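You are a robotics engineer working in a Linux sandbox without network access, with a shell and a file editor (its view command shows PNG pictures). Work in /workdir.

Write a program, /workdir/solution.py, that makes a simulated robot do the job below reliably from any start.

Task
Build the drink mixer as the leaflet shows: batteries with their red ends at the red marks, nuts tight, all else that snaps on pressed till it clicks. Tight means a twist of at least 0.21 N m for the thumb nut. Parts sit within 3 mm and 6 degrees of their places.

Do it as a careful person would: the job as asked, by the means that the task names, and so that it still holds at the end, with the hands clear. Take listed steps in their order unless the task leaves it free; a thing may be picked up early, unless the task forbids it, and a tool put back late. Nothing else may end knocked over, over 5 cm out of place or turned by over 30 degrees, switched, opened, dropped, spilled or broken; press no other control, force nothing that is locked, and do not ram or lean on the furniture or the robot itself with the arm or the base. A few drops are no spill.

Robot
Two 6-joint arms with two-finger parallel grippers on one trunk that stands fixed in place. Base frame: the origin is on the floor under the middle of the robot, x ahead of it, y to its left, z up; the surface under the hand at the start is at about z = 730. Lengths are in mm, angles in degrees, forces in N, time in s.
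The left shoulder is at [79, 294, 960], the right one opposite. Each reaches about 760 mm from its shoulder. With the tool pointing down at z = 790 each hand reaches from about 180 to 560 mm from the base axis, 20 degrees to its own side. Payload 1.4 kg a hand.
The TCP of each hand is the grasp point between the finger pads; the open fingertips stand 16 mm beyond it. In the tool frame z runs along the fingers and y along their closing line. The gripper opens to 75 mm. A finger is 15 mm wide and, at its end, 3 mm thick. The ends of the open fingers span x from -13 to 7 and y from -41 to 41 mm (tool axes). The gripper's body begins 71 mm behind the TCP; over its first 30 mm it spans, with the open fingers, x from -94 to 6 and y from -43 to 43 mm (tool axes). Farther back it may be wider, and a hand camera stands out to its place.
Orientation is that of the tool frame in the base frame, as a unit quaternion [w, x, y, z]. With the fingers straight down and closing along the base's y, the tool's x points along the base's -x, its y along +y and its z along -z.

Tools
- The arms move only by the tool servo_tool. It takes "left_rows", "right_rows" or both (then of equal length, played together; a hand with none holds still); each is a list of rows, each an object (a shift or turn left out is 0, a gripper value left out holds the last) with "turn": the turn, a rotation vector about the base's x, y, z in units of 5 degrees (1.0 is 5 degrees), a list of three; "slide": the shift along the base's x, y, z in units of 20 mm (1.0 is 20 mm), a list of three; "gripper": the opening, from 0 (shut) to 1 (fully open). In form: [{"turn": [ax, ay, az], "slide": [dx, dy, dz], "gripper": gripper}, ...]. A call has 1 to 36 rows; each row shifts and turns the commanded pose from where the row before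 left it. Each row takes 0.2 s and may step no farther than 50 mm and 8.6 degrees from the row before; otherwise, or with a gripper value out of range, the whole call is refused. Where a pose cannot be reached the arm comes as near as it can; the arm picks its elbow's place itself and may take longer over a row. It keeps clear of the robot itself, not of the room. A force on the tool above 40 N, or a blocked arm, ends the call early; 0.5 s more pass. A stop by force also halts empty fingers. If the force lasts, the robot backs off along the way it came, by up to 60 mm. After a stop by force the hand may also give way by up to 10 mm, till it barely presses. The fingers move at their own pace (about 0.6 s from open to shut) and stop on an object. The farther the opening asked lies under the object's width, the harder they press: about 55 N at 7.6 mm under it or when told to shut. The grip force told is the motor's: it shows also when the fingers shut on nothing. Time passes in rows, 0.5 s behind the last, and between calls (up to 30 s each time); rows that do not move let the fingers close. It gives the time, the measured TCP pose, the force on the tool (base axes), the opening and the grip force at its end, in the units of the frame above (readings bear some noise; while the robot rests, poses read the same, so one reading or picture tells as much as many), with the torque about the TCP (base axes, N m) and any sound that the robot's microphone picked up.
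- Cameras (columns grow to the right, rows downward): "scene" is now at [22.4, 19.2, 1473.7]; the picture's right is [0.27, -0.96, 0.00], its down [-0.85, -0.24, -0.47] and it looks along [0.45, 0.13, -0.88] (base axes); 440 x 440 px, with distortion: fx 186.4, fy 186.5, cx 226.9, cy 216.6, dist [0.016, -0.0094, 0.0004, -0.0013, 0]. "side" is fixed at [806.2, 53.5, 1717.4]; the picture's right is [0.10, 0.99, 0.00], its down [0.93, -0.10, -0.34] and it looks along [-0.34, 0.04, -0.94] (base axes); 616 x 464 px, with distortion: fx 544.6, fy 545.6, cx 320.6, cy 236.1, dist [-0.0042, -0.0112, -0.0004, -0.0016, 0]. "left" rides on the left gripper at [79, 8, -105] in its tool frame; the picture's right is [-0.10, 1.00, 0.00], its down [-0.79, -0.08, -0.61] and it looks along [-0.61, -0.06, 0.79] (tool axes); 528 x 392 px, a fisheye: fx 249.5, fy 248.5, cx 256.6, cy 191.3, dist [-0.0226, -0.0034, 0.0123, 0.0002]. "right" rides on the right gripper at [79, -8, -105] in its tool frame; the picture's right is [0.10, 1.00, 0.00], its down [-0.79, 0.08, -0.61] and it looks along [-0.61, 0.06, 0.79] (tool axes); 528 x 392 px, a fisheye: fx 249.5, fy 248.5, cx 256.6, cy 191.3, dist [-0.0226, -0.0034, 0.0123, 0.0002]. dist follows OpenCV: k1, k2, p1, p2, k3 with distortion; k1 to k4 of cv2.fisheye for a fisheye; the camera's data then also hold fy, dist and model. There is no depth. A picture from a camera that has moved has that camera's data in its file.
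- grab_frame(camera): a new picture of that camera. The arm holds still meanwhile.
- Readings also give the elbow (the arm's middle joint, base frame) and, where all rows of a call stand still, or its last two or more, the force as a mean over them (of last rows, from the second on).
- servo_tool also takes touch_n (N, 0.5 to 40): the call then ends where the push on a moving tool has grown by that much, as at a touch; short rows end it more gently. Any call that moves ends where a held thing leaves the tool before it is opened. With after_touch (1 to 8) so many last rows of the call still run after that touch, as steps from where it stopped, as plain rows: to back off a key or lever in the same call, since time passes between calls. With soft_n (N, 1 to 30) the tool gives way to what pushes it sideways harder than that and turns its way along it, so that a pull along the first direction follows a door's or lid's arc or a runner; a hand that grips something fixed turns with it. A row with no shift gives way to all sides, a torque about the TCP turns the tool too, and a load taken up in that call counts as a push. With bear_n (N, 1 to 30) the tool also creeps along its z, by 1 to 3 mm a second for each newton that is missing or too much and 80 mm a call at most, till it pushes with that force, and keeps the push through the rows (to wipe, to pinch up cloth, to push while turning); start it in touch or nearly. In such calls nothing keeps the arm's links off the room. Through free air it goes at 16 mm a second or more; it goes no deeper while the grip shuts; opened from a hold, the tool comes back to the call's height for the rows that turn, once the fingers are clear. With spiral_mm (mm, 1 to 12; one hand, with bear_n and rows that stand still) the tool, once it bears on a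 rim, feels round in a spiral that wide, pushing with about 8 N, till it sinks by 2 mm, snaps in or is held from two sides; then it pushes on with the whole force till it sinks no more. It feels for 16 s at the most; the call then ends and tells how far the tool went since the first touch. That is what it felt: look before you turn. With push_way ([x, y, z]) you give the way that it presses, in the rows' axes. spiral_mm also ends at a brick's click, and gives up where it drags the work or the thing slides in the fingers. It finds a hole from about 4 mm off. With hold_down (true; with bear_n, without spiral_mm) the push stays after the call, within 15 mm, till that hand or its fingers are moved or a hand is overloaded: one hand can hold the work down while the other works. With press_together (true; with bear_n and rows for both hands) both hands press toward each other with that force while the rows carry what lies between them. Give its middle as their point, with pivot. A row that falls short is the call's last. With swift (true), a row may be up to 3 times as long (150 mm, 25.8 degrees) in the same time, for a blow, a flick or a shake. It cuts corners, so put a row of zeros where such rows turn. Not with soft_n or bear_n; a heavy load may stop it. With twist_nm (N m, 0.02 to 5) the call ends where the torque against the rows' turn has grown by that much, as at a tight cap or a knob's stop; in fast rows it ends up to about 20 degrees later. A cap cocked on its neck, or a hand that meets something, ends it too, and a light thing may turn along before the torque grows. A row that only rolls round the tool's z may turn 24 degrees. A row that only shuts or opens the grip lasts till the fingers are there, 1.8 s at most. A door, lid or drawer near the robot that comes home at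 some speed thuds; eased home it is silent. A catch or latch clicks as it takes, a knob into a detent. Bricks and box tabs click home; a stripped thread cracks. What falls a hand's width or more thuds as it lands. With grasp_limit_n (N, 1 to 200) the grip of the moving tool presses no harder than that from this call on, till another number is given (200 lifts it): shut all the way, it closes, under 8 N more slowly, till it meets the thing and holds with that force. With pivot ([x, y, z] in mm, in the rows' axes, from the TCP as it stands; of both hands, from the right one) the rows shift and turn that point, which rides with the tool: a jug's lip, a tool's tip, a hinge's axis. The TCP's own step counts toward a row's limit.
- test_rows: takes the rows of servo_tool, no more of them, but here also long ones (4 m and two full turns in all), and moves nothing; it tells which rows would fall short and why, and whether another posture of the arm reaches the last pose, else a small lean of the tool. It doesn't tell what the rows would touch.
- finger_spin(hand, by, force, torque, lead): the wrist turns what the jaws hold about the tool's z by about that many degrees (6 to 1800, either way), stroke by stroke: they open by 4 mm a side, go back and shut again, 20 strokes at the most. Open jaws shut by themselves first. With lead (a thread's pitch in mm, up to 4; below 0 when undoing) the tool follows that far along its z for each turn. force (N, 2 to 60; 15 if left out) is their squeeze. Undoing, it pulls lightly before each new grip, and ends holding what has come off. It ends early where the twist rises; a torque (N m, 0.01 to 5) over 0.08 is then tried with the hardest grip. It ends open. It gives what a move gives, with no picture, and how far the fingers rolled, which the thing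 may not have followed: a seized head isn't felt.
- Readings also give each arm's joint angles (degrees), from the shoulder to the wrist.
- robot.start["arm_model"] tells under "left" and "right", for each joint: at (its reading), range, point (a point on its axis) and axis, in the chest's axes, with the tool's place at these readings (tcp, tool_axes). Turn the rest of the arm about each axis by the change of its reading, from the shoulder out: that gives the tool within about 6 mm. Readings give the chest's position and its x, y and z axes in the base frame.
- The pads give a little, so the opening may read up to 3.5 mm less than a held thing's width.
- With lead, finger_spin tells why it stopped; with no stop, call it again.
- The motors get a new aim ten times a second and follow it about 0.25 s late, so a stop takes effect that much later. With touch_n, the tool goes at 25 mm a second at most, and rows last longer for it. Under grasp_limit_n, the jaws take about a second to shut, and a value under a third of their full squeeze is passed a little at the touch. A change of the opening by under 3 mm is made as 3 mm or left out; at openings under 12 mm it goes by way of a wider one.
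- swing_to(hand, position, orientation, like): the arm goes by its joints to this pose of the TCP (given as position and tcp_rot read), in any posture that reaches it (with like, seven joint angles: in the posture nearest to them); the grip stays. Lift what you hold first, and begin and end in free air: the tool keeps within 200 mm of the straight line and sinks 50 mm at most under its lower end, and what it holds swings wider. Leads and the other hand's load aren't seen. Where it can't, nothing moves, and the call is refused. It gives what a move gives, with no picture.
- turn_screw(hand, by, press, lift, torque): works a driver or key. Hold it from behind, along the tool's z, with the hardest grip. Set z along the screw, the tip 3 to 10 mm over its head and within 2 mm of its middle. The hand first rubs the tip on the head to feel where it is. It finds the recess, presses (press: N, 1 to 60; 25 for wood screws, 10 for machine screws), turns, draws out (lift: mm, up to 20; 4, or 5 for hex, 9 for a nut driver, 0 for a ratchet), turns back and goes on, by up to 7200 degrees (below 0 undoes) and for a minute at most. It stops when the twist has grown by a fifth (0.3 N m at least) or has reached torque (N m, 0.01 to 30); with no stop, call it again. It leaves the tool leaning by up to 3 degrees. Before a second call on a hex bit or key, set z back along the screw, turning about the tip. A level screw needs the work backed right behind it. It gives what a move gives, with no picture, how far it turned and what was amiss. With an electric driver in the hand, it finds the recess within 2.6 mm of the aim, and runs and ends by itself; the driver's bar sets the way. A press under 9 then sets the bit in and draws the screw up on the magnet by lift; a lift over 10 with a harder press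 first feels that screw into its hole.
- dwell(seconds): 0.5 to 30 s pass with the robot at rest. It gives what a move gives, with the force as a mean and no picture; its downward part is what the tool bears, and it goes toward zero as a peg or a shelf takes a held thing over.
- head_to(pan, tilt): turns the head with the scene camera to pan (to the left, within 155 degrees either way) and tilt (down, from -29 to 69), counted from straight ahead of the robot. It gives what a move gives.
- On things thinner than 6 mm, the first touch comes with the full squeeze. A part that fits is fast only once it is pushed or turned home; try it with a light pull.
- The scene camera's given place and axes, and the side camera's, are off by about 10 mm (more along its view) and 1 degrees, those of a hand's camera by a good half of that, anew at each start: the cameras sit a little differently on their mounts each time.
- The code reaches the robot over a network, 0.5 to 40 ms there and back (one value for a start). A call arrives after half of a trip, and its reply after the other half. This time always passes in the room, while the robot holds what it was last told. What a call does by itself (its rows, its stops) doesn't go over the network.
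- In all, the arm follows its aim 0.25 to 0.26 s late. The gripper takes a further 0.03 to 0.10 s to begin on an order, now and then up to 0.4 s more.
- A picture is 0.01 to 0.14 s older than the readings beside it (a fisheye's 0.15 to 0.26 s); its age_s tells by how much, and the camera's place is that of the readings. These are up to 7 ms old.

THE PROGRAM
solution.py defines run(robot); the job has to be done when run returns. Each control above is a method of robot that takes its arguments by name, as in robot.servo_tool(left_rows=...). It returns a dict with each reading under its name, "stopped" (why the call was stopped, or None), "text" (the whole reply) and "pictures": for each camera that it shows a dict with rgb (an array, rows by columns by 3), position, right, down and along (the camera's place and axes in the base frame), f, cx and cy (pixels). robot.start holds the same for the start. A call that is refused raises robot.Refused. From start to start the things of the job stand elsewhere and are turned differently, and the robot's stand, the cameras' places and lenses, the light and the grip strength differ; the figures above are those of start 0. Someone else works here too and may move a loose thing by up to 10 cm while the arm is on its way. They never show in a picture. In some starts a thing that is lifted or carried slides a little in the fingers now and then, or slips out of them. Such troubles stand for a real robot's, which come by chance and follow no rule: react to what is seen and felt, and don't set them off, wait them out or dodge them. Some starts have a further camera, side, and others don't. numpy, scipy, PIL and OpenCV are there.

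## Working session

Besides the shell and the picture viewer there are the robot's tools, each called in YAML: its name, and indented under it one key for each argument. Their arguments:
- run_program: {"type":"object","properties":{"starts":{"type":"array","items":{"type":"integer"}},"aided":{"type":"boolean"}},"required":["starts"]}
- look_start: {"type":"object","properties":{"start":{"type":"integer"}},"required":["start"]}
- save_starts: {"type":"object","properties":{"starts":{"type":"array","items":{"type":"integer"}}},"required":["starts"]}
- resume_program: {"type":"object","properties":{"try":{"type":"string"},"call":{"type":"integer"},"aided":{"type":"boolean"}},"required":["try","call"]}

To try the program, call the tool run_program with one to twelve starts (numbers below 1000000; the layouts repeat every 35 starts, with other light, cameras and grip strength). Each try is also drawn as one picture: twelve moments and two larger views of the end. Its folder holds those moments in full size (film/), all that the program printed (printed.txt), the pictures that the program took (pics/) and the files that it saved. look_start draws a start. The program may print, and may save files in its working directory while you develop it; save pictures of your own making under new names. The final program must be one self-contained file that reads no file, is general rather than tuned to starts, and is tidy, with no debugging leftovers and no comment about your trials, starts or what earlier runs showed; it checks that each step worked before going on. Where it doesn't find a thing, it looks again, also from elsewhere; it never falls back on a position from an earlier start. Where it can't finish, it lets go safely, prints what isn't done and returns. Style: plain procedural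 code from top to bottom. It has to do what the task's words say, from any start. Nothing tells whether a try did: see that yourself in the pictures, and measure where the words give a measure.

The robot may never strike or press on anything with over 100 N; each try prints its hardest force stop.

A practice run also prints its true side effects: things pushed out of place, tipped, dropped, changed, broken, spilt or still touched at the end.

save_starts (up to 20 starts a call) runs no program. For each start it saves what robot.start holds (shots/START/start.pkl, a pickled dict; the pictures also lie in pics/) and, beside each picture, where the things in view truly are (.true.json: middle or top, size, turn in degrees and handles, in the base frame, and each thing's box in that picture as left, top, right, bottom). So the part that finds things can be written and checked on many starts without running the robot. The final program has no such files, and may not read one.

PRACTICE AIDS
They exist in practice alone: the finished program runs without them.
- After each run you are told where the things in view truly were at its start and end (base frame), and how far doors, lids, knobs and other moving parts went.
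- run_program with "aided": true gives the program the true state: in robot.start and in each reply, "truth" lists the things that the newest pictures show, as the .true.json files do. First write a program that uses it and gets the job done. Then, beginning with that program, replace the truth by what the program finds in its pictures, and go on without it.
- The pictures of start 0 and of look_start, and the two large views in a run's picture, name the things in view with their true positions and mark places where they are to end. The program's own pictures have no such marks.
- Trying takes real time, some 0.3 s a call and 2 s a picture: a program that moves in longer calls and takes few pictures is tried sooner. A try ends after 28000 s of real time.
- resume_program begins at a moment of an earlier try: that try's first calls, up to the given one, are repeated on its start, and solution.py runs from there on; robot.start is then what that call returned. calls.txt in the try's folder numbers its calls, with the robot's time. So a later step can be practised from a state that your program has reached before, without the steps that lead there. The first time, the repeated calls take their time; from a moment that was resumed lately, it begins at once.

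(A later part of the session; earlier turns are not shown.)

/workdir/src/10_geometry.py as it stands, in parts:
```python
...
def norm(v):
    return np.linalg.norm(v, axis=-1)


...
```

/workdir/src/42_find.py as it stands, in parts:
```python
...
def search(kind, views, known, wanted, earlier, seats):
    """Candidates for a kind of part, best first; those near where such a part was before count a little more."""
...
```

run_program:
  starts: [337,338,339,340,341,342,344,345,346]

```text
start 337: the program ran to its end; ended at 2411 s after 1694 calls; force stops 0; side effects: none; picture: runs/049_start337/film.png
truly, at the start (base frame, mm): mixer base middle [465.0, 139.0, 815.0], turned 179.0 degrees; drip dish middle [716.0, 363.0, 736.0], turned -14.0 degrees; steel beaker middle [624.0, 266.0, 775.0], turned 173.0 degrees; motor bridge middle [408.0, -57.0, 736.0], turned -86.0 degrees; post sleeve middle [475.0, -247.0, 795.0], turned -90.0 degrees; buffer ring middle [282.0, -13.0, 734.0], turned 100.0 degrees; post sleeve middle [525.0, -247.0, 795.0], turned -90.0 degrees; buffer ring middle [606.0, -116.0, 734.0], turned -125.0 degrees; whisk middle [479.0, -95.0, 786.0], turned -5.0 degrees; mixer battery middle [363.0, 403.0, 737.0], turned 117.0 degrees; mixer battery middle [352.0, 270.0, 737.0], turned -55.0 degrees; mixer battery middle [603.0, 14.0, 737.0], turned -22.0 degrees; mixer battery middle [533.0, 268.0, 741.0], turned -90.0 degrees; thumb nut middle [356.0, -302.0, 737.0], turned 74.0 degrees; thumb nut middle [513.0, -173.0, 737.0], turned 106.0 degrees; battery cover middle [485.0, 349.0, 740.0], turned -85.0 degrees
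truly, at the end (base frame, mm): mixer base middle [351.0, 99.0, 815.0], turned 137.0 degrees; drip dish middle [314.0, 134.0, 760.0], turned -138.0 degrees; steel beaker middle [313.0, 133.0, 804.0], turned 149.0 degrees; motor bridge middle [314.0, 134.0, 874.0], turned -43.0 degrees; post sleeve middle [353.0, 96.0, 811.0], turned -45.0 degrees; buffer ring middle [275.0, 170.0, 884.0], turned 160.0 degrees; post sleeve middle [275.0, 171.0, 811.0], turned 22.0 degrees; buffer ring middle [353.0, 97.0, 884.0], turned -36.0 degrees; whisk middle [313.0, 134.0, 836.0], turned 11.0 degrees; mixer battery middle [442.0, 71.0, 761.0], turned 136.0 degrees; mixer battery middle [423.0, 50.0, 761.0], turned 137.0 degrees; mixer battery middle [404.0, 30.0, 761.0], turned 137.0 degrees; thumb nut middle [353.0, 96.0, 896.0], turned -35.0 degrees; thumb nut middle [275.0, 170.0, 896.0], turned 146.0 degrees; battery cover middle [413.0, 40.0, 778.0], turned -43.0 degrees; speed knob middle [404.0, 118.0, 763.0], turned -31.0 degrees
The mixer is built.

start 338: the program ran to its end; ended at 2690 s after 1829 calls; force stops 0; side effects: none; picture: runs/049_start338/film.png
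truly, at the start (base frame, mm): mixer base middle [540.0, 178.0, 815.0], turned -90.0 degrees; drip dish middle [595.0, 466.0, 736.0], turned 109.0 degrees; steel beaker middle [621.0, 363.0, 775.0], turned 47.0 degrees; motor bridge middle [495.0, -3.0, 736.0], turned -12.0 degrees; post sleeve middle [475.0, -147.0, 795.0], turned -90.0 degrees; buffer ring middle [532.0, -99.0, 734.0], turned -53.0 degrees; post sleeve middle [525.0, -147.0, 795.0], turned -90.0 degrees; buffer ring middle [280.0, 397.0, 734.0], turned 75.0 degrees; whisk middle [618.0, 1.0, 786.0], turned 146.0 degrees; mixer battery middle [276.0, 299.0, 737.0], turned -150.0 degrees; mixer battery middle [376.0, 224.0, 737.0], turned 111.0 degrees; mixer battery middle [361.0, 311.0, 737.0], turned 167.0 degrees; mixer battery middle [386.0, 114.0, 737.0], turned 123.0 degrees; thumb nut middle [251.0, 53.0, 737.0], turned 36.0 degrees; thumb nut middle [415.0, -144.0, 737.0], turned -44.0 degrees; battery cover middle [486.0, 477.0, 740.0], turned -179.0 degrees
truly, at the end (base frame, mm): mixer base middle [479.0, 177.0, 815.0], turned -102.0 degrees; drip dish middle [467.0, 128.0, 760.0], turned 51.0 degrees; steel beaker middle [467.0, 128.0, 804.0], turned -59.0 degrees; motor bridge middle [468.0, 128.0, 874.0], turned -102.0 degrees; post sleeve middle [480.0, 182.0, 811.0], turned -139.0 degrees; buffer ring middle [457.0, 76.0, 884.0], turned 96.0 degrees; post sleeve middle [457.0, 76.0, 811.0], turned -136.0 degrees; buffer ring middle [479.0, 181.0, 884.0], turned -1.0 degrees; whisk middle [468.0, 128.0, 836.0], turned -169.0 degrees; mixer battery middle [511.0, 258.0, 761.0], turned -103.0 degrees; mixer battery middle [538.0, 252.0, 761.0], turned -103.0 degrees; thumb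 nut middle [479.0, 181.0, 896.0], turned -30.0 degrees; thumb nut middle [456.0, 76.0, 896.0], turned -137.0 degrees; battery cover middle [497.0, 261.0, 778.0], turned 77.0 degrees; speed knob middle [435.0, 213.0, 763.0], turned 22.0 degrees; motor middle [468.0, 128.0, 901.0], turned -146.0 degrees
Trouble: the bridge is not where it was
Trouble: the whisk is not where it was
The mixer is built.

start 339: the program ran to its end; ended at 2125 s after 1517 calls; force stops 0; side effects: none; picture: runs/049_start339/film.png
truly, at the start (base frame, mm): mixer base middle [500.0, -84.0, 815.0], turned -97.0 degrees; drip dish middle [546.0, 192.0, 736.0], turned 0.0 degrees; steel beaker middle [568.0, 105.0, 775.0], turned 3.0 degrees; motor bridge middle [301.0, -225.0, 736.0], turned -48.0 degrees; post sleeve middle [425.0, -397.0, 795.0], turned -90.0 degrees; buffer ring middle [434.0, -356.0, 734.0], turned 27.0 degrees; post sleeve middle [475.0, -397.0, 795.0], turned -90.0 degrees; buffer ring middle [377.0, -328.0, 734.0], turned -28.0 degrees; whisk middle [310.0, -425.0, 786.0], turned 98.0 degrees; mixer battery middle [477.0, 260.0, 737.0], turned -130.0 degrees; mixer battery middle [482.0, 188.0, 737.0], turned 68.0 degrees; mixer battery middle [360.0, 144.0, 737.0], turned 71.0 degrees; mixer battery middle [250.0, -42.0, 737.0], turned 125.0 degrees; thumb nut middle [463.0, -263.0, 737.0], turned -28.0 degrees; thumb nut middle [579.0, -335.0, 737.0], turned -155.0 degrees; battery cover middle [226.0, 107.0, 740.0], turned 26.0 degrees
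truly, at the end (base frame, mm): mixer base middle [424.0, -83.0, 815.0], turned -95.0 degrees; drip dish middle [421.0, -133.0, 760.0], turned 38.0 degrees; steel beaker middle [421.0, -133.0, 804.0], turned -62.0 degrees; motor bridge middle [419.0, -133.0, 874.0], turned 84.0 degrees; post sleeve middle [414.0, -186.0, 811.0], turned -5.0 degrees; buffer ring middle [425.0, -79.0, 884.0], turned 68.0 degrees; post sleeve middle [425.0, -79.0, 811.0], turned 39.0 degrees; buffer ring middle [415.0, -186.0, 884.0], turned -114.0 degrees; whisk middle [419.0, -133.0, 836.0], turned -177.0 degrees; mixer battery middle [474.0, -1.0, 761.0], turned -95.0 degrees; mixer battery middle [446.0, 1.0, 761.0], turned -95.0 degrees; mixer battery middle [390.0, 6.0, 761.0], turned -95.0 degrees; thumb nut middle [424.0, -79.0, 896.0], turned -44.0 degrees; thumb nut middle [414.0, -187.0, 896.0], turned -138.0 degrees; battery cover middle [432.0, 2.0, 778.0], turned 84.0 degrees; speed knob middle [377.0, -53.0, 763.0], turned 160.0 degrees
The mixer is built.

start 340: the program ran to its end; ended at 2225 s after 1588 calls; force stops 0; side effects: none; picture: runs/049_start340/film.png
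truly, at the start (base frame, mm): mixer base middle [503.0, 47.0, 815.0], turned -97.0 degrees; drip dish middle [369.0, 382.0, 736.0], turned -74.0 degrees; steel beaker middle [559.0, 336.0, 775.0], turned 3.0 degrees; motor bridge middle [276.0, -53.0, 736.0], turned 95.0 degrees; post sleeve middle [425.0, -247.0, 795.0], turned -90.0 degrees; buffer ring middle [351.0, 233.0, 734.0], turned -39.0 degrees; post sleeve middle [475.0, -247.0, 795.0], turned -90.0 degrees; buffer ring middle [300.0, -154.0, 734.0], turned 174.0 degrees; whisk middle [631.0, -164.0, 786.0], turned -179.0 degrees; mixer battery middle [482.0, 385.0, 737.0], turned 164.0 degrees; mixer battery middle [370.0, 132.0, 737.0], turned 132.0 degrees; mixer battery middle [295.0, 159.0, 737.0], turned 167.0 degrees; mixer battery middle [361.0, -93.0, 737.0], turned -148.0 degrees; thumb nut middle [298.0, -231.0, 737.0], turned 123.0 degrees; thumb nut middle [422.0, -137.0, 737.0], turned 27.0 degrees; battery cover middle [259.0, 258.0, 740.0], turned 3.0 degrees
truly, at the end (base frame, mm): mixer base middle [449.0, 70.0, 815.0], turned -96.0 degrees; drip dish middle [444.0, 19.0, 760.0], turned -129.0 degrees; steel beaker middle [444.0, 21.0, 804.0], turned -79.0 degrees; motor bridge middle [445.0, 20.0, 874.0], turned 84.0 degrees; post sleeve middle [440.0, -33.0, 811.0], turned -112.0 degrees; buffer ring middle [450.0, 74.0, 884.0], turned 15.0 degrees; post sleeve middle [450.0, 75.0, 811.0], turned -83.0 degrees; buffer ring middle [440.0, -34.0, 884.0], turned -32.0 degrees; whisk middle [445.0, 20.0, 836.0], turned -125.0 degrees; mixer battery middle [444.0, 157.0, 761.0], turned -96.0 degrees; mixer battery middle [500.0, 152.0, 761.0], turned -96.0 degrees; mixer battery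 middle [416.0, 160.0, 762.0], turned -96.0 degrees; mixer battery middle [472.0, 154.0, 761.0], turned -96.0 degrees; thumb nut middle [439.0, -33.0, 896.0], turned 28.0 degrees; thumb nut middle [450.0, 74.0, 896.0], turned -34.0 degrees; battery cover middle [458.0, 156.0, 778.0], turned -95.0 degrees
The mixer is built.

start 341: the program ran to its end; ended at 2458 s after 1677 calls; force stops 0; side effects: none; picture: runs/049_start341/film.png
truly, at the start (base frame, mm): mixer base middle [524.0, -84.0, 815.0], turned -89.0 degrees; drip dish middle [519.0, 240.0, 736.0], turned 152.0 degrees; steel beaker middle [637.0, 203.0, 775.0], turned 91.0 degrees; motor bridge middle [531.0, -301.0, 736.0], turned 33.0 degrees; post sleeve middle [475.0, -397.0, 795.0], turned -90.0 degrees; buffer ring middle [426.0, 229.0, 734.0], turned -101.0 degrees; post sleeve middle [525.0, -397.0, 795.0], turned -90.0 degrees; buffer ring middle [647.0, 37.0, 734.0], turned -53.0 degrees; whisk middle [409.0, -392.0, 786.0], turned 95.0 degrees; mixer battery middle [344.0, 103.0, 737.0], turned -135.0 degrees; mixer battery middle [294.0, 200.0, 737.0], turned 48.0 degrees; mixer battery middle [393.0, -31.0, 737.0], turned 83.0 degrees; mixer battery middle [549.0, 159.0, 737.0], turned 135.0 degrees; thumb nut middle [262.0, -200.0, 737.0], turned 53.0 degrees; thumb nut middle [304.0, -295.0, 737.0], turned 23.0 degrees; battery cover middle [275.0, -38.0, 740.0], turned 33.0 degrees
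truly, at the end (base frame, mm): mixer base middle [471.0, -58.0, 815.0], turned -87.0 degrees; drip dish middle [473.0, -108.0, 760.0], turned 69.0 degrees; steel beaker middle [473.0, -108.0, 804.0], turned 78.0 degrees; motor bridge middle [475.0, -108.0, 874.0], turned -87.0 degrees; post sleeve middle [471.0, -54.0, 811.0], turned -42.0 degrees; buffer ring middle [471.0, -54.0, 884.0], turned 140.0 degrees; post sleeve middle [477.0, -162.0, 811.0], turned -42.0 degrees; buffer ring middle [477.0, -162.0, 884.0], turned -24.0 degrees; whisk middle [475.0, -109.0, 836.0], turned -158.0 degrees; mixer battery middle [452.0, 27.0, 761.0], turned -87.0 degrees; mixer battery middle [480.0, 28.0, 761.0], turned -86.0 degrees; mixer battery middle [425.0, 25.0, 761.0], turned -87.0 degrees; mixer battery middle [508.0, 30.0, 761.0], turned -86.0 degrees; thumb nut middle [471.0, -54.0, 896.0], turned 14.0 degrees; thumb nut middle [477.0, -162.0, 896.0], turned 106.0 degrees; battery cover middle [466.0, 28.0, 778.0], turned 93.0 degrees
Trouble: the battery is not where it was
The mixer is built.

start 342: the program ran to its end; ended at 2697 s after 1904 calls; force stops 0; side effects: none; picture: runs/049_start342/film.png
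truly, at the start (base frame, mm): mixer base middle [540.0, 240.0, 815.0], turned -50.0 degrees; drip dish middle [404.0, 511.0, 736.0], turned -176.0 degrees; steel beaker middle [429.0, 404.0, 775.0], turned -49.0 degrees; motor bridge middle [569.0, -11.0, 736.0], turned 39.0 degrees; post sleeve middle [723.0, -51.0, 795.0], turned -45.0 degrees; buffer ring middle [461.0, 21.0, 734.0], turned 18.0 degrees; post sleeve middle [758.0, -15.0, 795.0], turned -45.0 degrees; buffer ring middle [393.0, 171.0, 734.0], turned -104.0 degrees; whisk middle [396.0, 65.0, 786.0], turned 73.0 degrees; mixer battery middle [357.0, 259.0, 740.0], turned 138.0 degrees; mixer battery middle [266.0, 242.0, 737.0], turned -115.0 degrees; mixer battery middle [455.0, 106.0, 737.0], turned 54.0 degrees; mixer battery middle [396.0, 358.0, 741.0], turned -48.0 degrees; thumb nut middle [440.0, -77.0, 737.0], turned -151.0 degrees; thumb nut middle [661.0, -45.0, 737.0], turned -84.0 degrees; battery cover middle [238.0, 349.0, 740.0], turned -48.0 degrees
truly, at the end (base frame, mm): mixer base middle [516.0, 178.0, 815.0], turned -85.0 degrees; drip dish middle [520.0, 128.0, 760.0], turned 132.0 degrees; steel beaker middle [521.0, 128.0, 804.0], turned 165.0 degrees; motor bridge middle [520.0, 128.0, 874.0], turned 94.0 degrees; post sleeve middle [516.0, 182.0, 811.0], turned -161.0 degrees; buffer ring middle [516.0, 181.0, 884.0], turned 127.0 degrees; post sleeve middle [524.0, 74.0, 811.0], turned -71.0 degrees; buffer ring middle [524.0, 74.0, 884.0], turned -25.0 degrees; whisk middle [520.0, 128.0, 836.0], turned 106.0 degrees; mixer battery middle [467.0, 260.0, 761.0], turned -85.0 degrees; mixer battery middle [550.0, 267.0, 761.0], turned -85.0 degrees; mixer battery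 middle [522.0, 265.0, 761.0], turned -85.0 degrees; mixer battery middle [495.0, 262.0, 761.0], turned -85.0 degrees; thumb nut middle [516.0, 182.0, 896.0], turned -138.0 degrees; thumb nut middle [525.0, 74.0, 896.0], turned -66.0 degrees; battery cover middle [509.0, 263.0, 778.0], turned 95.0 degrees
The mixer is built.

start 344: the program ran to its end; ended at 2557 s after 1778 calls; force stops 0; side effects: none; picture: runs/049_start344/film.png
truly, at the start (base frame, mm): mixer base middle [536.0, 69.0, 815.0], turned -89.0 degrees; drip dish middle [641.0, 287.0, 736.0], turned -145.0 degrees; steel beaker middle [408.0, 131.0, 775.0], turned 90.0 degrees; motor bridge middle [340.0, -29.0, 736.0], turned -2.0 degrees; post sleeve middle [475.0, -247.0, 795.0], turned -90.0 degrees; buffer ring middle [385.0, 286.0, 734.0], turned -7.0 degrees; post sleeve middle [525.0, -247.0, 795.0], turned -90.0 degrees; buffer ring middle [456.0, -93.0, 734.0], turned -114.0 degrees; whisk middle [732.0, -193.0, 786.0], turned 161.0 degrees; mixer battery middle [315.0, 212.0, 737.0], turned 162.0 degrees; mixer battery middle [313.0, 45.0, 737.0], turned -169.0 degrees; mixer battery middle [501.0, 268.0, 741.0], turned 90.0 degrees; mixer battery middle [542.0, 365.0, 737.0], turned 131.0 degrees; thumb nut middle [301.0, -185.0, 737.0], turned -87.0 degrees; thumb nut middle [369.0, -228.0, 737.0], turned 17.0 degrees; battery cover middle [403.0, 391.0, 740.0], turned -101.0 degrees
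truly, at the end (base frame, mm): mixer base middle [435.0, 72.0, 815.0], turned -89.0 degrees; drip dish middle [437.0, 22.0, 760.0], turned -127.0 degrees; steel beaker middle [436.0, 23.0, 804.0], turned -178.0 degrees; motor bridge middle [435.0, 22.0, 874.0], turned -90.0 degrees; post sleeve middle [436.0, -32.0, 811.0], turned 5.0 degrees; buffer ring middle [435.0, 76.0, 884.0], turned -50.0 degrees; post sleeve middle [435.0, 75.0, 811.0], turned 3.0 degrees; buffer ring middle [436.0, -32.0, 884.0], turned -96.0 degrees; whisk middle [435.0, 22.0, 836.0], turned 117.0 degrees; mixer battery middle [392.0, 157.0, 761.0], turned -90.0 degrees; mixer battery middle [448.0, 158.0, 761.0], turned -90.0 degrees; mixer battery middle [420.0, 158.0, 761.0], turned -90.0 degrees; mixer battery middle [476.0, 158.0, 761.0], turned -89.0 degrees; thumb nut middle [435.0, 76.0, 896.0], turned -74.0 degrees; thumb nut middle [436.0, -32.0, 896.0], turned 25.0 degrees; battery cover middle [434.0, 158.0, 778.0], turned -90.0 degrees
Trouble: the whisk is not where it was
The mixer is built.

start 345: the program ran to its end; ended at 2560 s after 1817 calls; force stops 0; side effects: none; picture: runs/049_start345/film.png
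truly, at the start (base frame, mm): mixer base middle [501.0, -70.0, 815.0], turned -91.0 degrees; drip dish middle [541.0, 205.0, 736.0], turned 48.0 degrees; steel beaker middle [542.0, 113.0, 775.0], turned -97.0 degrees; motor bridge middle [435.0, -255.0, 736.0], turned 0.0 degrees; post sleeve middle [425.0, -397.0, 795.0], turned -90.0 degrees; buffer ring middle [548.0, -285.0, 734.0], turned -171.0 degrees; post sleeve middle [475.0, -397.0, 795.0], turned -90.0 degrees; buffer ring middle [247.0, -91.0, 734.0], turned 11.0 degrees; whisk middle [363.0, -198.0, 786.0], turned -73.0 degrees; mixer battery middle [381.0, -28.0, 737.0], turned -84.0 degrees; mixer battery middle [235.0, 10.0, 737.0], turned -49.0 degrees; mixer battery middle [355.0, -138.0, 737.0], turned -168.0 degrees; mixer battery middle [604.0, 17.0, 737.0], turned -92.0 degrees; thumb nut middle [236.0, -279.0, 737.0], turned -72.0 degrees; thumb nut middle [536.0, -340.0, 737.0], turned -59.0 degrees; battery cover middle [267.0, 210.0, 740.0], turned -89.0 degrees
truly, at the end (base frame, mm): mixer base middle [473.0, -65.0, 815.0], turned -77.0 degrees; drip dish middle [483.0, -113.0, 760.0], turned 46.0 degrees; steel beaker middle [484.0, -114.0, 804.0], turned -86.0 degrees; motor bridge middle [484.0, -114.0, 874.0], turned -77.0 degrees; post sleeve middle [495.0, -167.0, 811.0], turned -98.0 degrees; buffer ring middle [473.0, -61.0, 884.0], turned 156.0 degrees; post sleeve middle [471.0, -61.0, 811.0], turned 57.0 degrees; buffer ring middle [495.0, -167.0, 884.0], turned -65.0 degrees; whisk middle [484.0, -114.0, 836.0], turned -151.0 degrees; mixer battery middle [413.0, 9.0, 761.0], turned -78.0 degrees; mixer battery middle [495.0, 28.0, 761.0], turned -77.0 degrees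; mixer battery middle [468.0, 22.0, 761.0], turned -77.0 degrees; mixer battery middle [440.0, 16.0, 761.0], turned -78.0 degrees; thumb nut middle [472.0, -61.0, 896.0], turned 171.0 degrees; thumb nut middle [496.0, -167.0, 896.0], turned -156.0 degrees; battery cover middle [454.0, 19.0, 778.0], turned -78.0 degrees
Trouble: the motor is not where it was
The mixer is built.

start 346: the program ran to its end; ended at 2290 s after 1628 calls; force stops 0; side effects: none; picture: runs/049_start346/film.png
truly, at the start (base frame, mm): mixer base middle [540.0, 78.0, 815.0], turned -90.0 degrees; drip dish middle [601.0, 339.0, 736.0], turned 84.0 degrees; steel beaker middle [355.0, 154.0, 775.0], turned 70.0 degrees; motor bridge middle [345.0, -80.0, 736.0], turned -40.0 degrees; post sleeve middle [475.0, -247.0, 795.0], turned -90.0 degrees; buffer ring middle [429.0, 146.0, 734.0], turned -56.0 degrees; post sleeve middle [525.0, -247.0, 795.0], turned -90.0 degrees; buffer ring middle [648.0, 110.0, 734.0], turned -166.0 degrees; whisk middle [604.0, -109.0, 786.0], turned 142.0 degrees; mixer battery middle [392.0, 22.0, 737.0], turned 87.0 degrees; mixer battery middle [654.0, 203.0, 737.0], turned 62.0 degrees; mixer battery middle [312.0, 24.0, 737.0], turned 171.0 degrees; mixer battery middle [337.0, 244.0, 737.0], turned -29.0 degrees; thumb nut middle [322.0, -254.0, 737.0], turned -175.0 degrees; thumb nut middle [522.0, -142.0, 737.0], turned -85.0 degrees; battery cover middle [413.0, 382.0, 740.0], turned -78.0 degrees
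truly, at the end (base frame, mm): mixer base middle [466.0, 80.0, 815.0], turned -101.0 degrees; drip dish middle [457.0, 31.0, 760.0], turned 113.0 degrees; steel beaker middle [455.0, 31.0, 804.0], turned -32.0 degrees; motor bridge middle [457.0, 31.0, 874.0], turned 79.0 degrees; post sleeve middle [446.0, -22.0, 811.0], turned 3.0 degrees; buffer ring middle [467.0, 84.0, 884.0], turned -128.0 degrees; post sleeve middle [468.0, 84.0, 811.0], turned 5.0 degrees; buffer ring middle [447.0, -22.0, 884.0], turned -163.0 degrees; whisk middle [457.0, 32.0, 836.0], turned 145.0 degrees; mixer battery middle [524.0, 156.0, 761.0], turned -101.0 degrees; mixer battery middle [469.0, 167.0, 761.0], turned -102.0 degrees; mixer battery middle [442.0, 173.0, 761.0], turned -101.0 degrees; mixer battery middle [496.0, 162.0, 761.0], turned -102.0 degrees; thumb nut middle [446.0, -22.0, 896.0], turned -177.0 degrees; thumb nut middle [467.0, 84.0, 896.0], turned -58.0 degrees; battery cover middle [483.0, 164.0, 778.0], turned -101.0 degrees
The mixer is built.
```

```bash
cd /workdir && grep -h "beside?" runs/04[79]_start*/trace.txt | python3 -c "
import sys,re,numpy as np
d=[np.hypot(*list(map(float,re.search(r'\[(.*?)\]',l)[1].split()))[:2]) for l in sys.stdin]; print(len(d),np.round(sorted(d)[-6:],1))"
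for k in sleeve beaker ring nut whisk motor cap knob cover dish bridge battery; do echo -n "$k: "; grep -h "SITS $k" runs/04[79]_start*/trace.txt | python3 -c "
import sys,re,numpy as np
L=list(sys.stdin)
m=[max(map(float,re.search(r' m (.*) c',l)[1].split())) for l in L]; d=[np.linalg.norm(list(map(float,re.search(r'\[(.*?)\]',l)[1].split()))) for l in L]; print(len(m),sorted(m)[:5],np.round(sorted(d)[-4:],1))"; done
for s in 338 341 344 345; do grep -B2 -A16 TROUBLE runs/049_start$s/trace.txt | grep "JOB\|MOVE\|RAKE\|fit \|TROUBLE" | cut -c1-130; done; grep -h "tight" runs/049_start*/trace.txt | cut -c1-120
```

```text
30 [2.3 2.6 2.8 3.1 3.9 4.6]
sleeve: 30 [0.45, 0.48, 0.49, 0.5, 0.5] [1.8 1.9 1.9 2. ]
beaker: 75 [0.33, 0.33, 0.37, 0.38, 0.4] [2.5 2.6 3.  5.9]
ring: 30 [0.37, 0.39, 0.46, 0.47, 0.49] [1.1 1.2 1.3 1.5]
nut: 30 [0.37, 0.37, 0.44, 0.46, 0.47] [1.1 1.2 1.3 2.6]
whisk: 15 [0.27, 0.3, 0.31, 0.32, 0.36] [0.9 1.  1.1 1.2]
motor: 15 [0.44, 0.5, 0.52, 0.52, 0.54] [1.1 1.1 1.3 3.4]
cap: 15 [0.39, 0.43, 0.43, 0.44, 0.45] [0.7 0.9 1.3 1.3]
knob: 17 [0.25, 0.34, 0.36, 0.37, 0.38] [0.4 0.4 0.5 0.7]
cover: 17 [0.42, 0.46, 0.5, 0.51, 0.53] [1.5 1.5 1.6 1.6]
dish: 16 [0.4, 0.4, 0.4, 0.41, 0.42] [1.9 2.  2.2 2.2]
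bridge: 15 [0.55, 0.62, 0.62, 0.63, 0.64] [1.5 1.6 2.1 2.1]
battery: 71 [0.35, 0.39, 0.41, 0.41, 0.42] [0.9 1.1 1.3 1.4]
844 MOVE bridge [493.1 -24.9] to [ 300. -105.] ('right', 40) tilt 35 ease 38
848   fit bridge [-1.1 -1.  -0.1] [ 0. -0. -1.] m 0.09 c -0.16 v 1 (0.09 0.09)
848 TROUBLE the bridge is not where it was @ fit_next relocate pick grasp refit
908 MOVE bridge [436.6 -50.8] to [ 300. -105.] ('right', 45) tilt 10 ease 41
1553 JOB whisk [617.2 -27.7] [50.  0.] ('left', 11) tilt 52 0 90 merit 41
1557   fit whisk [7.1 1.2 0.9] [-0.  0. -0.] m 0.38 c -0.07 v 1 (0.36 0.38)
1557 TROUBLE the whisk is not where it was @ fit_next pick grasp refit
1614 JOB whisk [616.7 -27.8] [50.  0.] ('right', 9) tilt 42 0 150 merit 38
59   fit battery [ 0.7 -0.9  0.4] [ 0.2 -0.   0.1] m 0.64 c 0.97 v 1 (0.64 0.64)
67   fit battery [0.1 0.2 0.3] [ 0.2 -0.  -0.1] m 0.04 c 0.00 v 2 (0.04 0.04)
67 TROUBLE the battery is not where it was @ place_base move_away relocate pick grasp refit
1457 MOVE whisk [ 747.3 -165.4] to [ 370. -210.] ('right', 13) tilt 63 ease 32
1462   fit whisk [-0.2  2.2  0.1] [ 0. -0.  0.] m 0.38 c -0.33 v 1 (0.38 0.38)
1462 TROUBLE the whisk is not where it was @ fit_next move_away relocate pick grasp refit
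1519 MOVE whisk [ 747.2 -164.9] to [ 370. -210.] ('right', 14) tilt 69 ease 31
1598 JOB motor [ 372.8 -332. ] [50.  0.] ('right', 6) tilt 20 330 120 merit 56
1603   fit motor [ 6.  -6.9 -0.1] [ 0. -0.  0.] m 0.06 c 0.00 v 1 (0.05 0.06)
1603 TROUBLE the motor is not where it was @ fit_next pick grasp refit
1666 JOB motor [ 354.2 -406.7] [50.  0.] ('right', 2) tilt 20 90 210 merit 55
1324   tight [ 0. 15. 22. 29. 31. 35. 44. 46.]
1516   tight [ 0. 16. 25. 27. 36. 42. 47.]
1321   tight [ 0. 17. 25. 26. 30. 39. 47.]
1552   tight [ 0. 16. 24. 33. 41. 47.]
1114   tight [ 0. 21. 28. 33. 42. 48.]
1308   tight [ 0. 15. 19. 23. 31. 32. 47. 47.]
1182   tight [ 0. 14. 21. 28. 31. 38. 46.]
1414   tight [ 0. 15. 18. 20.  5. 21. 25. 30. 34. 38. 41. 49.]
1260   tight [ 0. 18. 26. 32. 35. 40. 47.]
1448   not tight [ 0. 10. 15. 19.]
1472   tight [ 0. 13. 18. 21. 31. 36. 34. 55. 53.]
1280   tight [ 0. 14. 21. 27. 32. 34. 38. 46.]
1635   tight [ 0. 17. 21. 24. 32. 32. 38. 40. 47.]
1180   not tight [ 0. 17. 25. 25.]
1198   tight [ 0. 20. 29. 35. 42. 48.]
1455   tight [ 0. 19. 30. 33. 39. 35. 28. 26. 11.  0. -3.  7. 29. 49. 53.]
1314   tight [ 0. 14. 26. 27. 33. 37. 46. 50.]
1522   tight [ 0. 15. 18. 25. 27. 32. 36. 41. 46.]
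1258   tight [ 0. 15. 21. 27. 33. 38. 38. 51.]
1456   tight [ 0. 19. 18. 26. 30. 40. 43. 51.]
```

```bash
cd /workdir && cat src/20_shapes.py src/30_calibrate.py
```

```text
# ---------------------------------------------------------------- shapes
# A shape is a list of pieces: upright drums, which may taper and have a bore, and convex blocks.

def drum(low, high, radius, top=None, bore=0, at=(0, 0)):
    return {"low": low, "high": high, "radius": radius, "top": top or radius, "bore": bore, "at": np.array([*at, 0.0])}


def hull(corners):
    corners = np.array(corners, float)
    return {"corners": corners, "planes": np.unique(ConvexHull(corners).equations.round(5), axis=0)}


def block(xs, ys, zs):
    return hull([(x, y, z) for x in xs for y in ys for z in zs])


def circle(radius, z, count):
    angles = 2 * np.pi * (np.arange(count) + 0.5) / count
    return np.c_[radius * np.cos(angles), radius * np.sin(angles), np.full(count, z)]


def line(start, end, spacing):
    """Points along a straight edge, clear of its ends, each with the edge's direction."""
    count = int(np.clip(norm(end - start) / spacing, 2, 24))
    return np.c_[start + np.outer((np.arange(count) + 0.7) / (count + 0.4), end - start), np.tile(unit(end - start), (count, 1))]


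def edges(shape, eye):
    """Points and directions along the rims, flanks and edges that a shape may show to this eye."""
    found = []
    for piece in shape:
        if "planes" in piece:
            found += [line(piece["corners"][k], piece["corners"][k + bit], 4) for k in range(8) for bit in (1, 2, 4) if not k & bit]
            continue
        for radius, z in ((piece["radius"], piece["low"]), (piece["top"], piece["high"]), (piece["bore"], piece["high"])):
            if radius > 3:
                rim = circle(radius, z, int(12 + radius * 1.3))
                found.append(np.c_[rim + piece["at"], unit(np.cross(UP, rim))])
        toward, slope = eye - piece["at"], (piece["top"] - piece["radius"]) / (piece["high"] - piece["low"])
        opening = (piece["radius"] + slope * (toward[2] - piece["low"])) / (norm(toward[:2]) + 1e-6)
        if abs(opening) < 0.9 and piece["high"] - piece["low"] > 3:
            for angle in math.atan2(toward[1], toward[0]) + np.array([-1, 1]) * math.acos(opening):
                out = np.array([math.cos(angle), math.sin(angle), 0])
                found.append(line(piece["at"] + out * piece["radius"] + UP * piece["low"],
                                  piece["at"] + out * piece["top"] + UP * piece["high"], 2.5))
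    return np.vstack(found)


def hides(shape, points, eye, grown):
    """Which of these points the shape, grown by so much, hides from the eye."""
    hidden, way = np.zeros(len(points), bool), eye - points + 1e-7
    for piece in shape:
        if "planes" in piece:
            normals = piece["planes"][:, :3]
            rate = way @ normals.T
            crossing = (grown - piece["planes"][:, 3] - points @ normals.T) / rate
            hidden |= np.where(rate < 0, crossing, 0).max(1).clip(0) < np.where(rate > 0, crossing, 1).min(1).clip(None, 1)
            continue
        p = points - piece["at"]
        first, last = np.sort((np.array([[piece["low"] - grown], [piece["high"] + grown]]) - p[:, 2]) / way[:, 2], 0).clip(0, 1)
        slope = (piece["top"] - piece["radius"]) / (piece["high"] - piece["low"])
        radius, rate = piece["radius"] + grown + slope * (p[:, 2] - piece["low"]), slope * way[:, 2]
        nearest = (radius * rate - (p[:, :2] * way[:, :2]).sum(1)) / np.maximum((way[:, :2] ** 2).sum(1) - rate ** 2, 1e-6)
        shares = np.array([first, last, nearest.clip(first, last)])
        off = norm(p[:, :2] + shares[..., None] * way[:, :2])
        hidden |= (first < last) & (off < radius + rate * shares).any(0) & (off.max(0) > piece["bore"] - grown)
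    return hidden


def finger_tips(hand, width):
    """The ends of both fingers as a hand's camera sees them; one is thicker, mirrored between the hands."""
    tips = []
    for side, front, thick in ((SIDE[hand], 4, 6.2), (-SIDE[hand], 7, 4.2)):
        tips.append(hull([(x, side * (width / 2 + outer * (thick - 0.18 * z)), z) for z, back in ((15.5, -6.5), (-10, -26.5))
                          for outer in (0, 1) for x in (back, front if outer else 6)]))
    return tips


def finger(side, width):
    sections = ((16, -7, 3.3), (0, -19, 5.5), (-22, -38, 11), (-58, -86, 25.5), (-71, -92, 25.5))
    return [hull([(x, side * (width / 2 + y), z) for z, back, thick in pair for x in (back, 7) for y in (0, thick)])
            for pair in zip(sections, sections[1:])]


PALM = [block((-94, 8), (-44, 44), (-101, -60)), drum(-200, -101, 31, at=(-44, 0))]
CAMERA = [hull(apply(pose([84, 0, -113], rot([0, -38, 0])), block((-13, 13), (-21, 21), (-14, 14))["corners"])),
          block((-15, 80), (-14, 14), (-125, -111))]
WRIST_MOTOR = [drum(30, 89, 33)]


def gripper(width):
    return finger(1, width) + finger(-1, width) + PALM


SLOTS = (42, 14, -14, -42)
PLATE = [block((-129.8, 129.8), (-71.6, 71.6), (3, 24))]
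WALLS = [block(xs, ys, (24, 42)) for xs, ys in (((-115, -112.3), (-58, 58)), ((-59.7, -57), (-58, 58)),
                                                ((-115, -57), (-58, -55.3)), ((-115, -57), (55.3, 58)))]
MARKS = [block((-74, -62), (y - 6, y + 6), (24, 24.2)) for y in SLOTS]
POSTS = [drum(24, 170, 3.8, at=(x, 0)) for x in (-4, 104)]
TRAY_RIBS = [block((x - 1.5, x + 1.5), (-21, 21), (4, 8)) for x in (-57, -39, -25, -7, 7, 25, 39, 57)]
SHAPES = {
    "base": PLATE + WALLS + MARKS + POSTS + [drum(24, 32.7, 2.9, at=(-26, -50)), drum(24, 28, 34.5, bore=32.7, at=(50, 0))],
    "tray": [block((-63, 63), (-30, 30), (0, 4.5))],
    "peg": [drum(0, 75, 4)],
    "battery": [drum(-24.8, 12.3, 6.85), drum(12.3, 22.9, 6.85), drum(22.9, 25, 2.6)],
    "knob": [drum(0, 11, 10.4), drum(11, 16.6, 10.4, 8.6)],
    "cover": [block((-32.2, 32.2), (-61, 61), (0, 6.8)), block((-5.6, 5.6), (-21.2, 21.2), (6.8, 19.3))],
    "dish": [drum(0.8, 11.5, 30.3, bore=27.5)],
    "beaker": [drum(1, 90, 25.3, 29.3), drum(89.9, 90, 27.7)],
    "sleeve": [drum(0.5, 113, 8.7, bore=4.3)],
    "bridge": [block((-67.7, 67.7), (-21.8, 21.8), (0, 12.3)), drum(12.2, 12.3, 12.5),
               drum(12.2, 12.3, 4.6, at=(-54, 0)), drum(12.2, 12.3, 4.6, at=(54, 0))],
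    "ring": [drum(0.3, 8.3, 10.7, bore=4.4)],
    "nut": [drum(0.8, 13.5, 13.6, bore=4)],
    "whisk": [drum(1, 6.5, 10.5), drum(6.5, 90.7, 2), drum(90.7, 100.2, 11.4), drum(100.2, 110.6, 14.9)],
    "motor": [drum(0, 40.2, 19.8)],
    "cap": [drum(0, 28, 24.2), drum(28, 36.2, 24.2, 21)],
}


def surface(shape, spacing):
    """Points all over a shape's skin."""
    points = []
    for piece in shape:
        if "planes" in piece:
            for a, b, c in piece["corners"][ConvexHull(piece["corners"]).simplices]:
                count = math.ceil(max(norm(b - a), norm(c - a), norm(c - b)) / spacing)
                i, j = np.triu_indices(count + 1)
                points.append(a + (np.outer(i, b - a) + np.outer(count - j, c - a)) / count)
            continue
        outline = np.array([(0, piece["low"]), (piece["radius"], piece["low"]), (piece["top"], piece["high"]), (0, piece["high"])])
        for start, end in zip(outline, outline[1:]):
            for radius, z in np.linspace(start, end, math.ceil(norm(end - start) / spacing) + 1):
                points.append(circle(radius, z, math.ceil(6.3 * radius / spacing) + 1) + piece["at"])
    points = np.vstack(points)
    return points[np.unique(np.round(points / (0.7 * spacing)), axis=0, return_index=True)[1]]


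SKINS = {kind: surface(shape + TRAY_RIBS * (kind == "tray"), 1.5) for kind, shape in SHAPES.items()}
MIDDLES = {kind: UP * (12 if kind == "base" else (skin[:, 2].min() + skin[:, 2].max()) / 2) for kind, skin in SKINS.items()}
# ---------------------------------------------------------------- calibration
# The readings are some degrees off. Each arm's errors are 24 numbers: where its foot stands, its
# joints' offsets, their give under the arm's weight, and how the camera sits on the gripper.

ERROR_SPREAD = np.array([4, 4, 4, 1, 1, 1] + [2] * 6 + [.03, .01, .03, .1, .3, .001] + [6, 6, 6, 2, 2, 2])
USUAL_GIVE = np.array([-0.1, 0.04, 0.03, 0.5, 1.2, 0])
JITTER = np.array([.4, .4, .4, .06, .06, .06])
LINK_MASS = np.array([1.5, 1.0, 0.45, 0.4, 0.7])


def joint_errors(hand, q, errors, play):
    tool, places, axes = forward(hand, q)
    centres = np.array([places[1:3].mean(0), places[2:4].mean(0), places[3], places[4], apply(tool, [-40, 0, -90])])
    arms = centres - places[:, None]
    borne = np.arange(1, 6) >= np.arange(6)[:, None]
    torques = ((axes[:, None, 1] * arms[..., 0] - axes[:, None, 0] * arms[..., 1]) * LINK_MASS * borne).sum(1) * 0.00981
    torques[0] = play
    return errors[6:12] + (USUAL_GIVE + errors[12:18]) * torques


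def foot_pose(hand, errors):
    foot = pose([60, 300 * SIDE[hand], 960])
    return foot @ step_pose(errors[:6]) @ inv(foot)


def true_flange(hand, read, errors, play):
    """Where the gripper truly is when the readings give this pose."""
    q = inverse(hand, read)
    return foot_pose(hand, errors) @ forward(hand, q + joint_errors(hand, q, errors, play))[0] @ step_pose(errors[18:])


def read_flange(hand, true, errors, play):
    """The reading at which the gripper truly has this pose."""
    q = inverse(hand, inv(foot_pose(hand, errors)) @ true @ inv(step_pose(errors[18:])))
    first = q - joint_errors(hand, q, errors, play)
    return forward(hand, q - joint_errors(hand, first, errors, play))[0]


def matched_rays(views):
    """Pairs of pictures and the rays, in each camera's axes, to the features that both show."""
    sift = cv2.SIFT_create(1000, contrastThreshold=0.015, enable_precise_upscale=True)
    found = []
    for view in views:
        grey = cv2.cvtColor(view["rgb"], cv2.COLOR_RGB2GRAY)
        spots, marks = sift.detectAndCompute(grey, cv2.erode(view["clear"].astype(np.uint8), np.ones((9, 9))))
        found.append((lens_rays(view, [spot.pt for spot in spots]), np.sqrt(marks / marks.sum(1, keepdims=True))))
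    pairs = []
    for i, (rays_i, marks_i) in enumerate(found):
        for j, (rays_j, marks_j) in enumerate(found[:i]):
            unlike = 1 - marks_i @ marks_j.T
            best, back = unlike.argmin(1), unlike.argmin(0)
            rows = np.arange(len(best))
            least = unlike[rows, best]
            unlike[rows, best] = 1
            keep = rows[(back[best] == rows) & (least < 0.5 * unlike.min(1)) & (least < 0.08)]
            pairs += [np.r_[i, j, rays_i[k], rays_j[best[k]]] for k in keep]
    return np.array(pairs)


def fit_arms(views, pairs, unknowns, scales, anchors=None):
    """Fits both arms' errors, and a small jitter for each picture, so that matched rays meet."""
    count = len(views)
    i, j = pairs[:, :2].astype(int).T
    spread = np.r_[ERROR_SPREAD, ERROR_SPREAD, np.tile(JITTER, count)]
    columns = np.c_[6 * i[:, None] + np.arange(6), 6 * j[:, None] + np.arange(6)]
    for scale in scales:
        chain = np.c_[np.zeros((6 * count, 48)), np.eye(6 * count)]
        for n, view in enumerate(views):
            first = 0 if view["hand"] == "left" else 24
            errors, jitter = unknowns[first:first + 24], unknowns[48 + 6 * n:54 + 6 * n]
            T = true_flange(view["hand"], view["read"], errors, view["play"]) @ view["mount"]
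            view["T"] = pose(T[:3, 3] + jitter[:3], rot(jitter[3:]) @ T[:3, :3])
            for k in range(24):
                nudged = true_flange(view["hand"], view["read"], errors + 0.01 * (np.arange(24) == k), view["play"]) @ view["mount"]
                chain[6 * n:6 * n + 6, first + k] = np.concatenate(gap(T, nudged)) / 0.01
        poses = np.array([view["T"] for view in views])
        a = np.einsum("nij,nj->ni", poses[i, :3, :3], pairs[:, 2:5])
        b = np.einsum("nij,nj->ni", poses[j, :3, :3], pairs[:, 5:8])
        line, across = poses[j, :3, 3] - poses[i, :3, 3], np.cross(a, b)
        size = np.hypot(norm(np.cross(line, a)), norm(np.cross(line, b))) / 250
        miss = (line * across).sum(1) / size
        weight = 1 / (1 + (miss / scale) ** 2) / (3 * scale) ** 2
        pull = (miss / size)[:, None] / 250 ** 2
        shift = across - pull * (np.cross(a, np.cross(line, a)) + np.cross(b, np.cross(line, b)))
        turn_a = np.cross(a, np.cross(b, line)) + pull * (a * line).sum(1)[:, None] * np.cross(a, line)
        turn_b = np.cross(b, np.cross(line, a)) + pull * (b * line).sum(1)[:, None] * np.cross(b, line)
        slopes = np.c_[-shift, np.radians(turn_a), shift, np.radians(turn_b)]
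        J = sparse.csr_matrix(((slopes / size[:, None]).ravel(), (np.repeat(np.arange(len(a)), 12), columns.ravel())),
                              (len(a), 6 * count))
        H, g = (J.T @ sparse.diags(weight) @ J).toarray(), J.T @ (weight * miss)
        if anchors is not None:
            mean = np.tile(np.diag([0, 0, 10, 100, 100, 0]), count) / count
            H += mean.T @ mean
            g += mean.T @ mean @ np.ravel([gap(A, T) for A, T in zip(anchors, poses)])
        unknowns = unknowns - np.linalg.solve(chain.T @ H @ chain + np.diag(spread ** -2.0), chain.T @ g + unknowns / spread ** 2)
    return unknowns


def plane_pixels(view, x, y, z):
    """Where a picture shows each point of a level grid, worked out on a grid four times coarser."""
    xs, ys = x.reshape(-1, 4).mean(1), y.reshape(-1, 4).mean(1)
    points = np.stack(np.broadcast_arrays(xs[:, None], ys, z), -1)
    return cv2.resize(project(view, points).astype(np.float32), (len(y), len(x)))


def levelling(views, span):
    """The motion that lays the table top, found by its grain, level at its height."""
    x, y, heights = 150 + 1.5 * np.arange(384), -480 + 1.5 * np.arange(640), np.linspace(-span, span, 13)
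    grains = []
    for view in views:
        wood = cv2.erode((view["clear"] & is_wood(view)).astype(np.uint8), np.ones((9, 9))).astype(np.float32)
        grey = np.log(view["rgb"].mean(2, dtype=np.float32) + 5)
        grain = cv2.GaussianBlur(grey, (0, 0), 0.8) - cv2.GaussianBlur(grey, (0, 0), 2.5)
        grains.append(np.clip(grain, -0.015, 0.015) * wood)
    agreement = []
    for height in heights:
        laid = np.array([cv2.remap(grain, plane_pixels(view, x, y, TABLE + height), None, cv2.INTER_LINEAR)
                         for view, grain in zip(views, grains)])
        agreement.append((laid.sum(0) ** 2 - (laid ** 2).sum(0)).reshape(6, 64, 10, 64).sum((1, 3)))
    agreement = np.array(agreement).reshape(len(heights), -1)
    tiles = np.arange(agreement.shape[1])
    peak = agreement.argmax(0).clip(1, len(heights) - 2)
    below, at, above = (agreement[peak + k, tiles] for k in (-1, 0, 1))
    sharp = np.maximum(2 * at - below - above, 1e-6) * (agreement.argmax(0) == peak)
    seen = heights[peak] + (heights[1] - heights[0]) * (above - below) / (2 * sharp + 1e-6) * (sharp > 0)
    xs, ys = np.meshgrid(x.reshape(6, -1).mean(1), y.reshape(10, -1).mean(1), indexing="ij")
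    A = np.c_[np.ones(xs.size), xs.ravel() - 400, ys.ravel()]
    plane = np.zeros(3)
    for scale in (10, 5, 2, 1, 0.7, 0.7):
        weight = np.sqrt(sharp / (1 + ((A @ plane - seen) / scale) ** 2))
        plane = np.linalg.lstsq(A * weight[:, None], seen * weight, rcond=None)[0]
    return pose([400, 0, TABLE], rot(np.degrees([-plane[2], plane[1], 0]))) @ pose([-400, 0, -TABLE - plane[0]])


def calibrate(views):
    """Sets each picture's true pose. Gives the arms' errors."""
    pairs = matched_rays(views)
    unknowns = fit_arms(views, pairs, np.zeros(48 + 6 * len(views)), (20, 10, 5, 2, 1, 0.5, 0.4, 0.4))
    for span in (15, 6):
        level = levelling(views, span)
        unknowns = fit_arms(views, pairs, unknowns, (0.4, 0.4, 0.4), [level @ view["T"] for view in views])
    return {"left": unknowns[:24], "right": unknowns[24:48]}
```

```bash
cd /workdir && grep -h "heard" runs/04[5679]_start*/trace.txt | sed 's/^[0-9]* *//' | sort | uniq -c | sort -rn | head; grep -l "39. 35. 28" runs/049*/trace.txt; grep -h -B8 -A1 "39. 35. 28" runs/049*/trace.txt | cut -c1-140; grep -h "stroke" runs/04[79]_start*/trace.txt | python3 -c "
import sys,re,numpy as np
z=[float(re.search(r'\[([^\[]*)\]\s*$',l)[1].split(',')[2]) for l in sys.stdin if int(l.split()[2])<6]; print(len(z),np.percentile(z,[1,10,50,90,99,100]))"
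```

```text
    281 ! heard: snap
      6 ! heard: pop
      1 ! heard: thud | stopped in row 17 (right hand): the held thing left the tool; the commanded pose is now the measured one
runs/049_start344/trace.txt
1388   base [-0.3 -0.1  0. ] [0.  0.  0.1] m 0.58
1394   stroke 12 135 [ 2.   3.4 -0.7] 160.37683126991408 [-0.05, 0.14, 0.07]
1402   stroke 13 135 [ 3.1  4.1 -1.7] 159.90857418757804 [0.16, -0.12, 0.08]
1411   stroke 14 136 [ 2.5  4.3 -1.1] 159.43918260563572 [0.35, -0.18, 0.06]
1418   stroke 15 134 [ 3.1  5.  -0.5] 159.0 [0.11, 0.01, 0.18]
1422   base [0.3 0.  0.1] [-0. -0. -0.] m 0.58
1427    ! stopped in row 3 (right hand): the torque grew by the amount asked; the commanded pose is now the measured one
1427   stroke 16 8 [ 0.  -0.7 -2.1] 159.0 [0.02, 0.15, -0.05]
1455   tight [ 0. 19. 30. 33. 39. 35. 28. 26. 11.  0. -3.  7. 29. 49. 53.]
1457 CK 1780s cpu 219s
180 [-0.01    0.02    0.06    0.1     0.1221  0.14  ]
```

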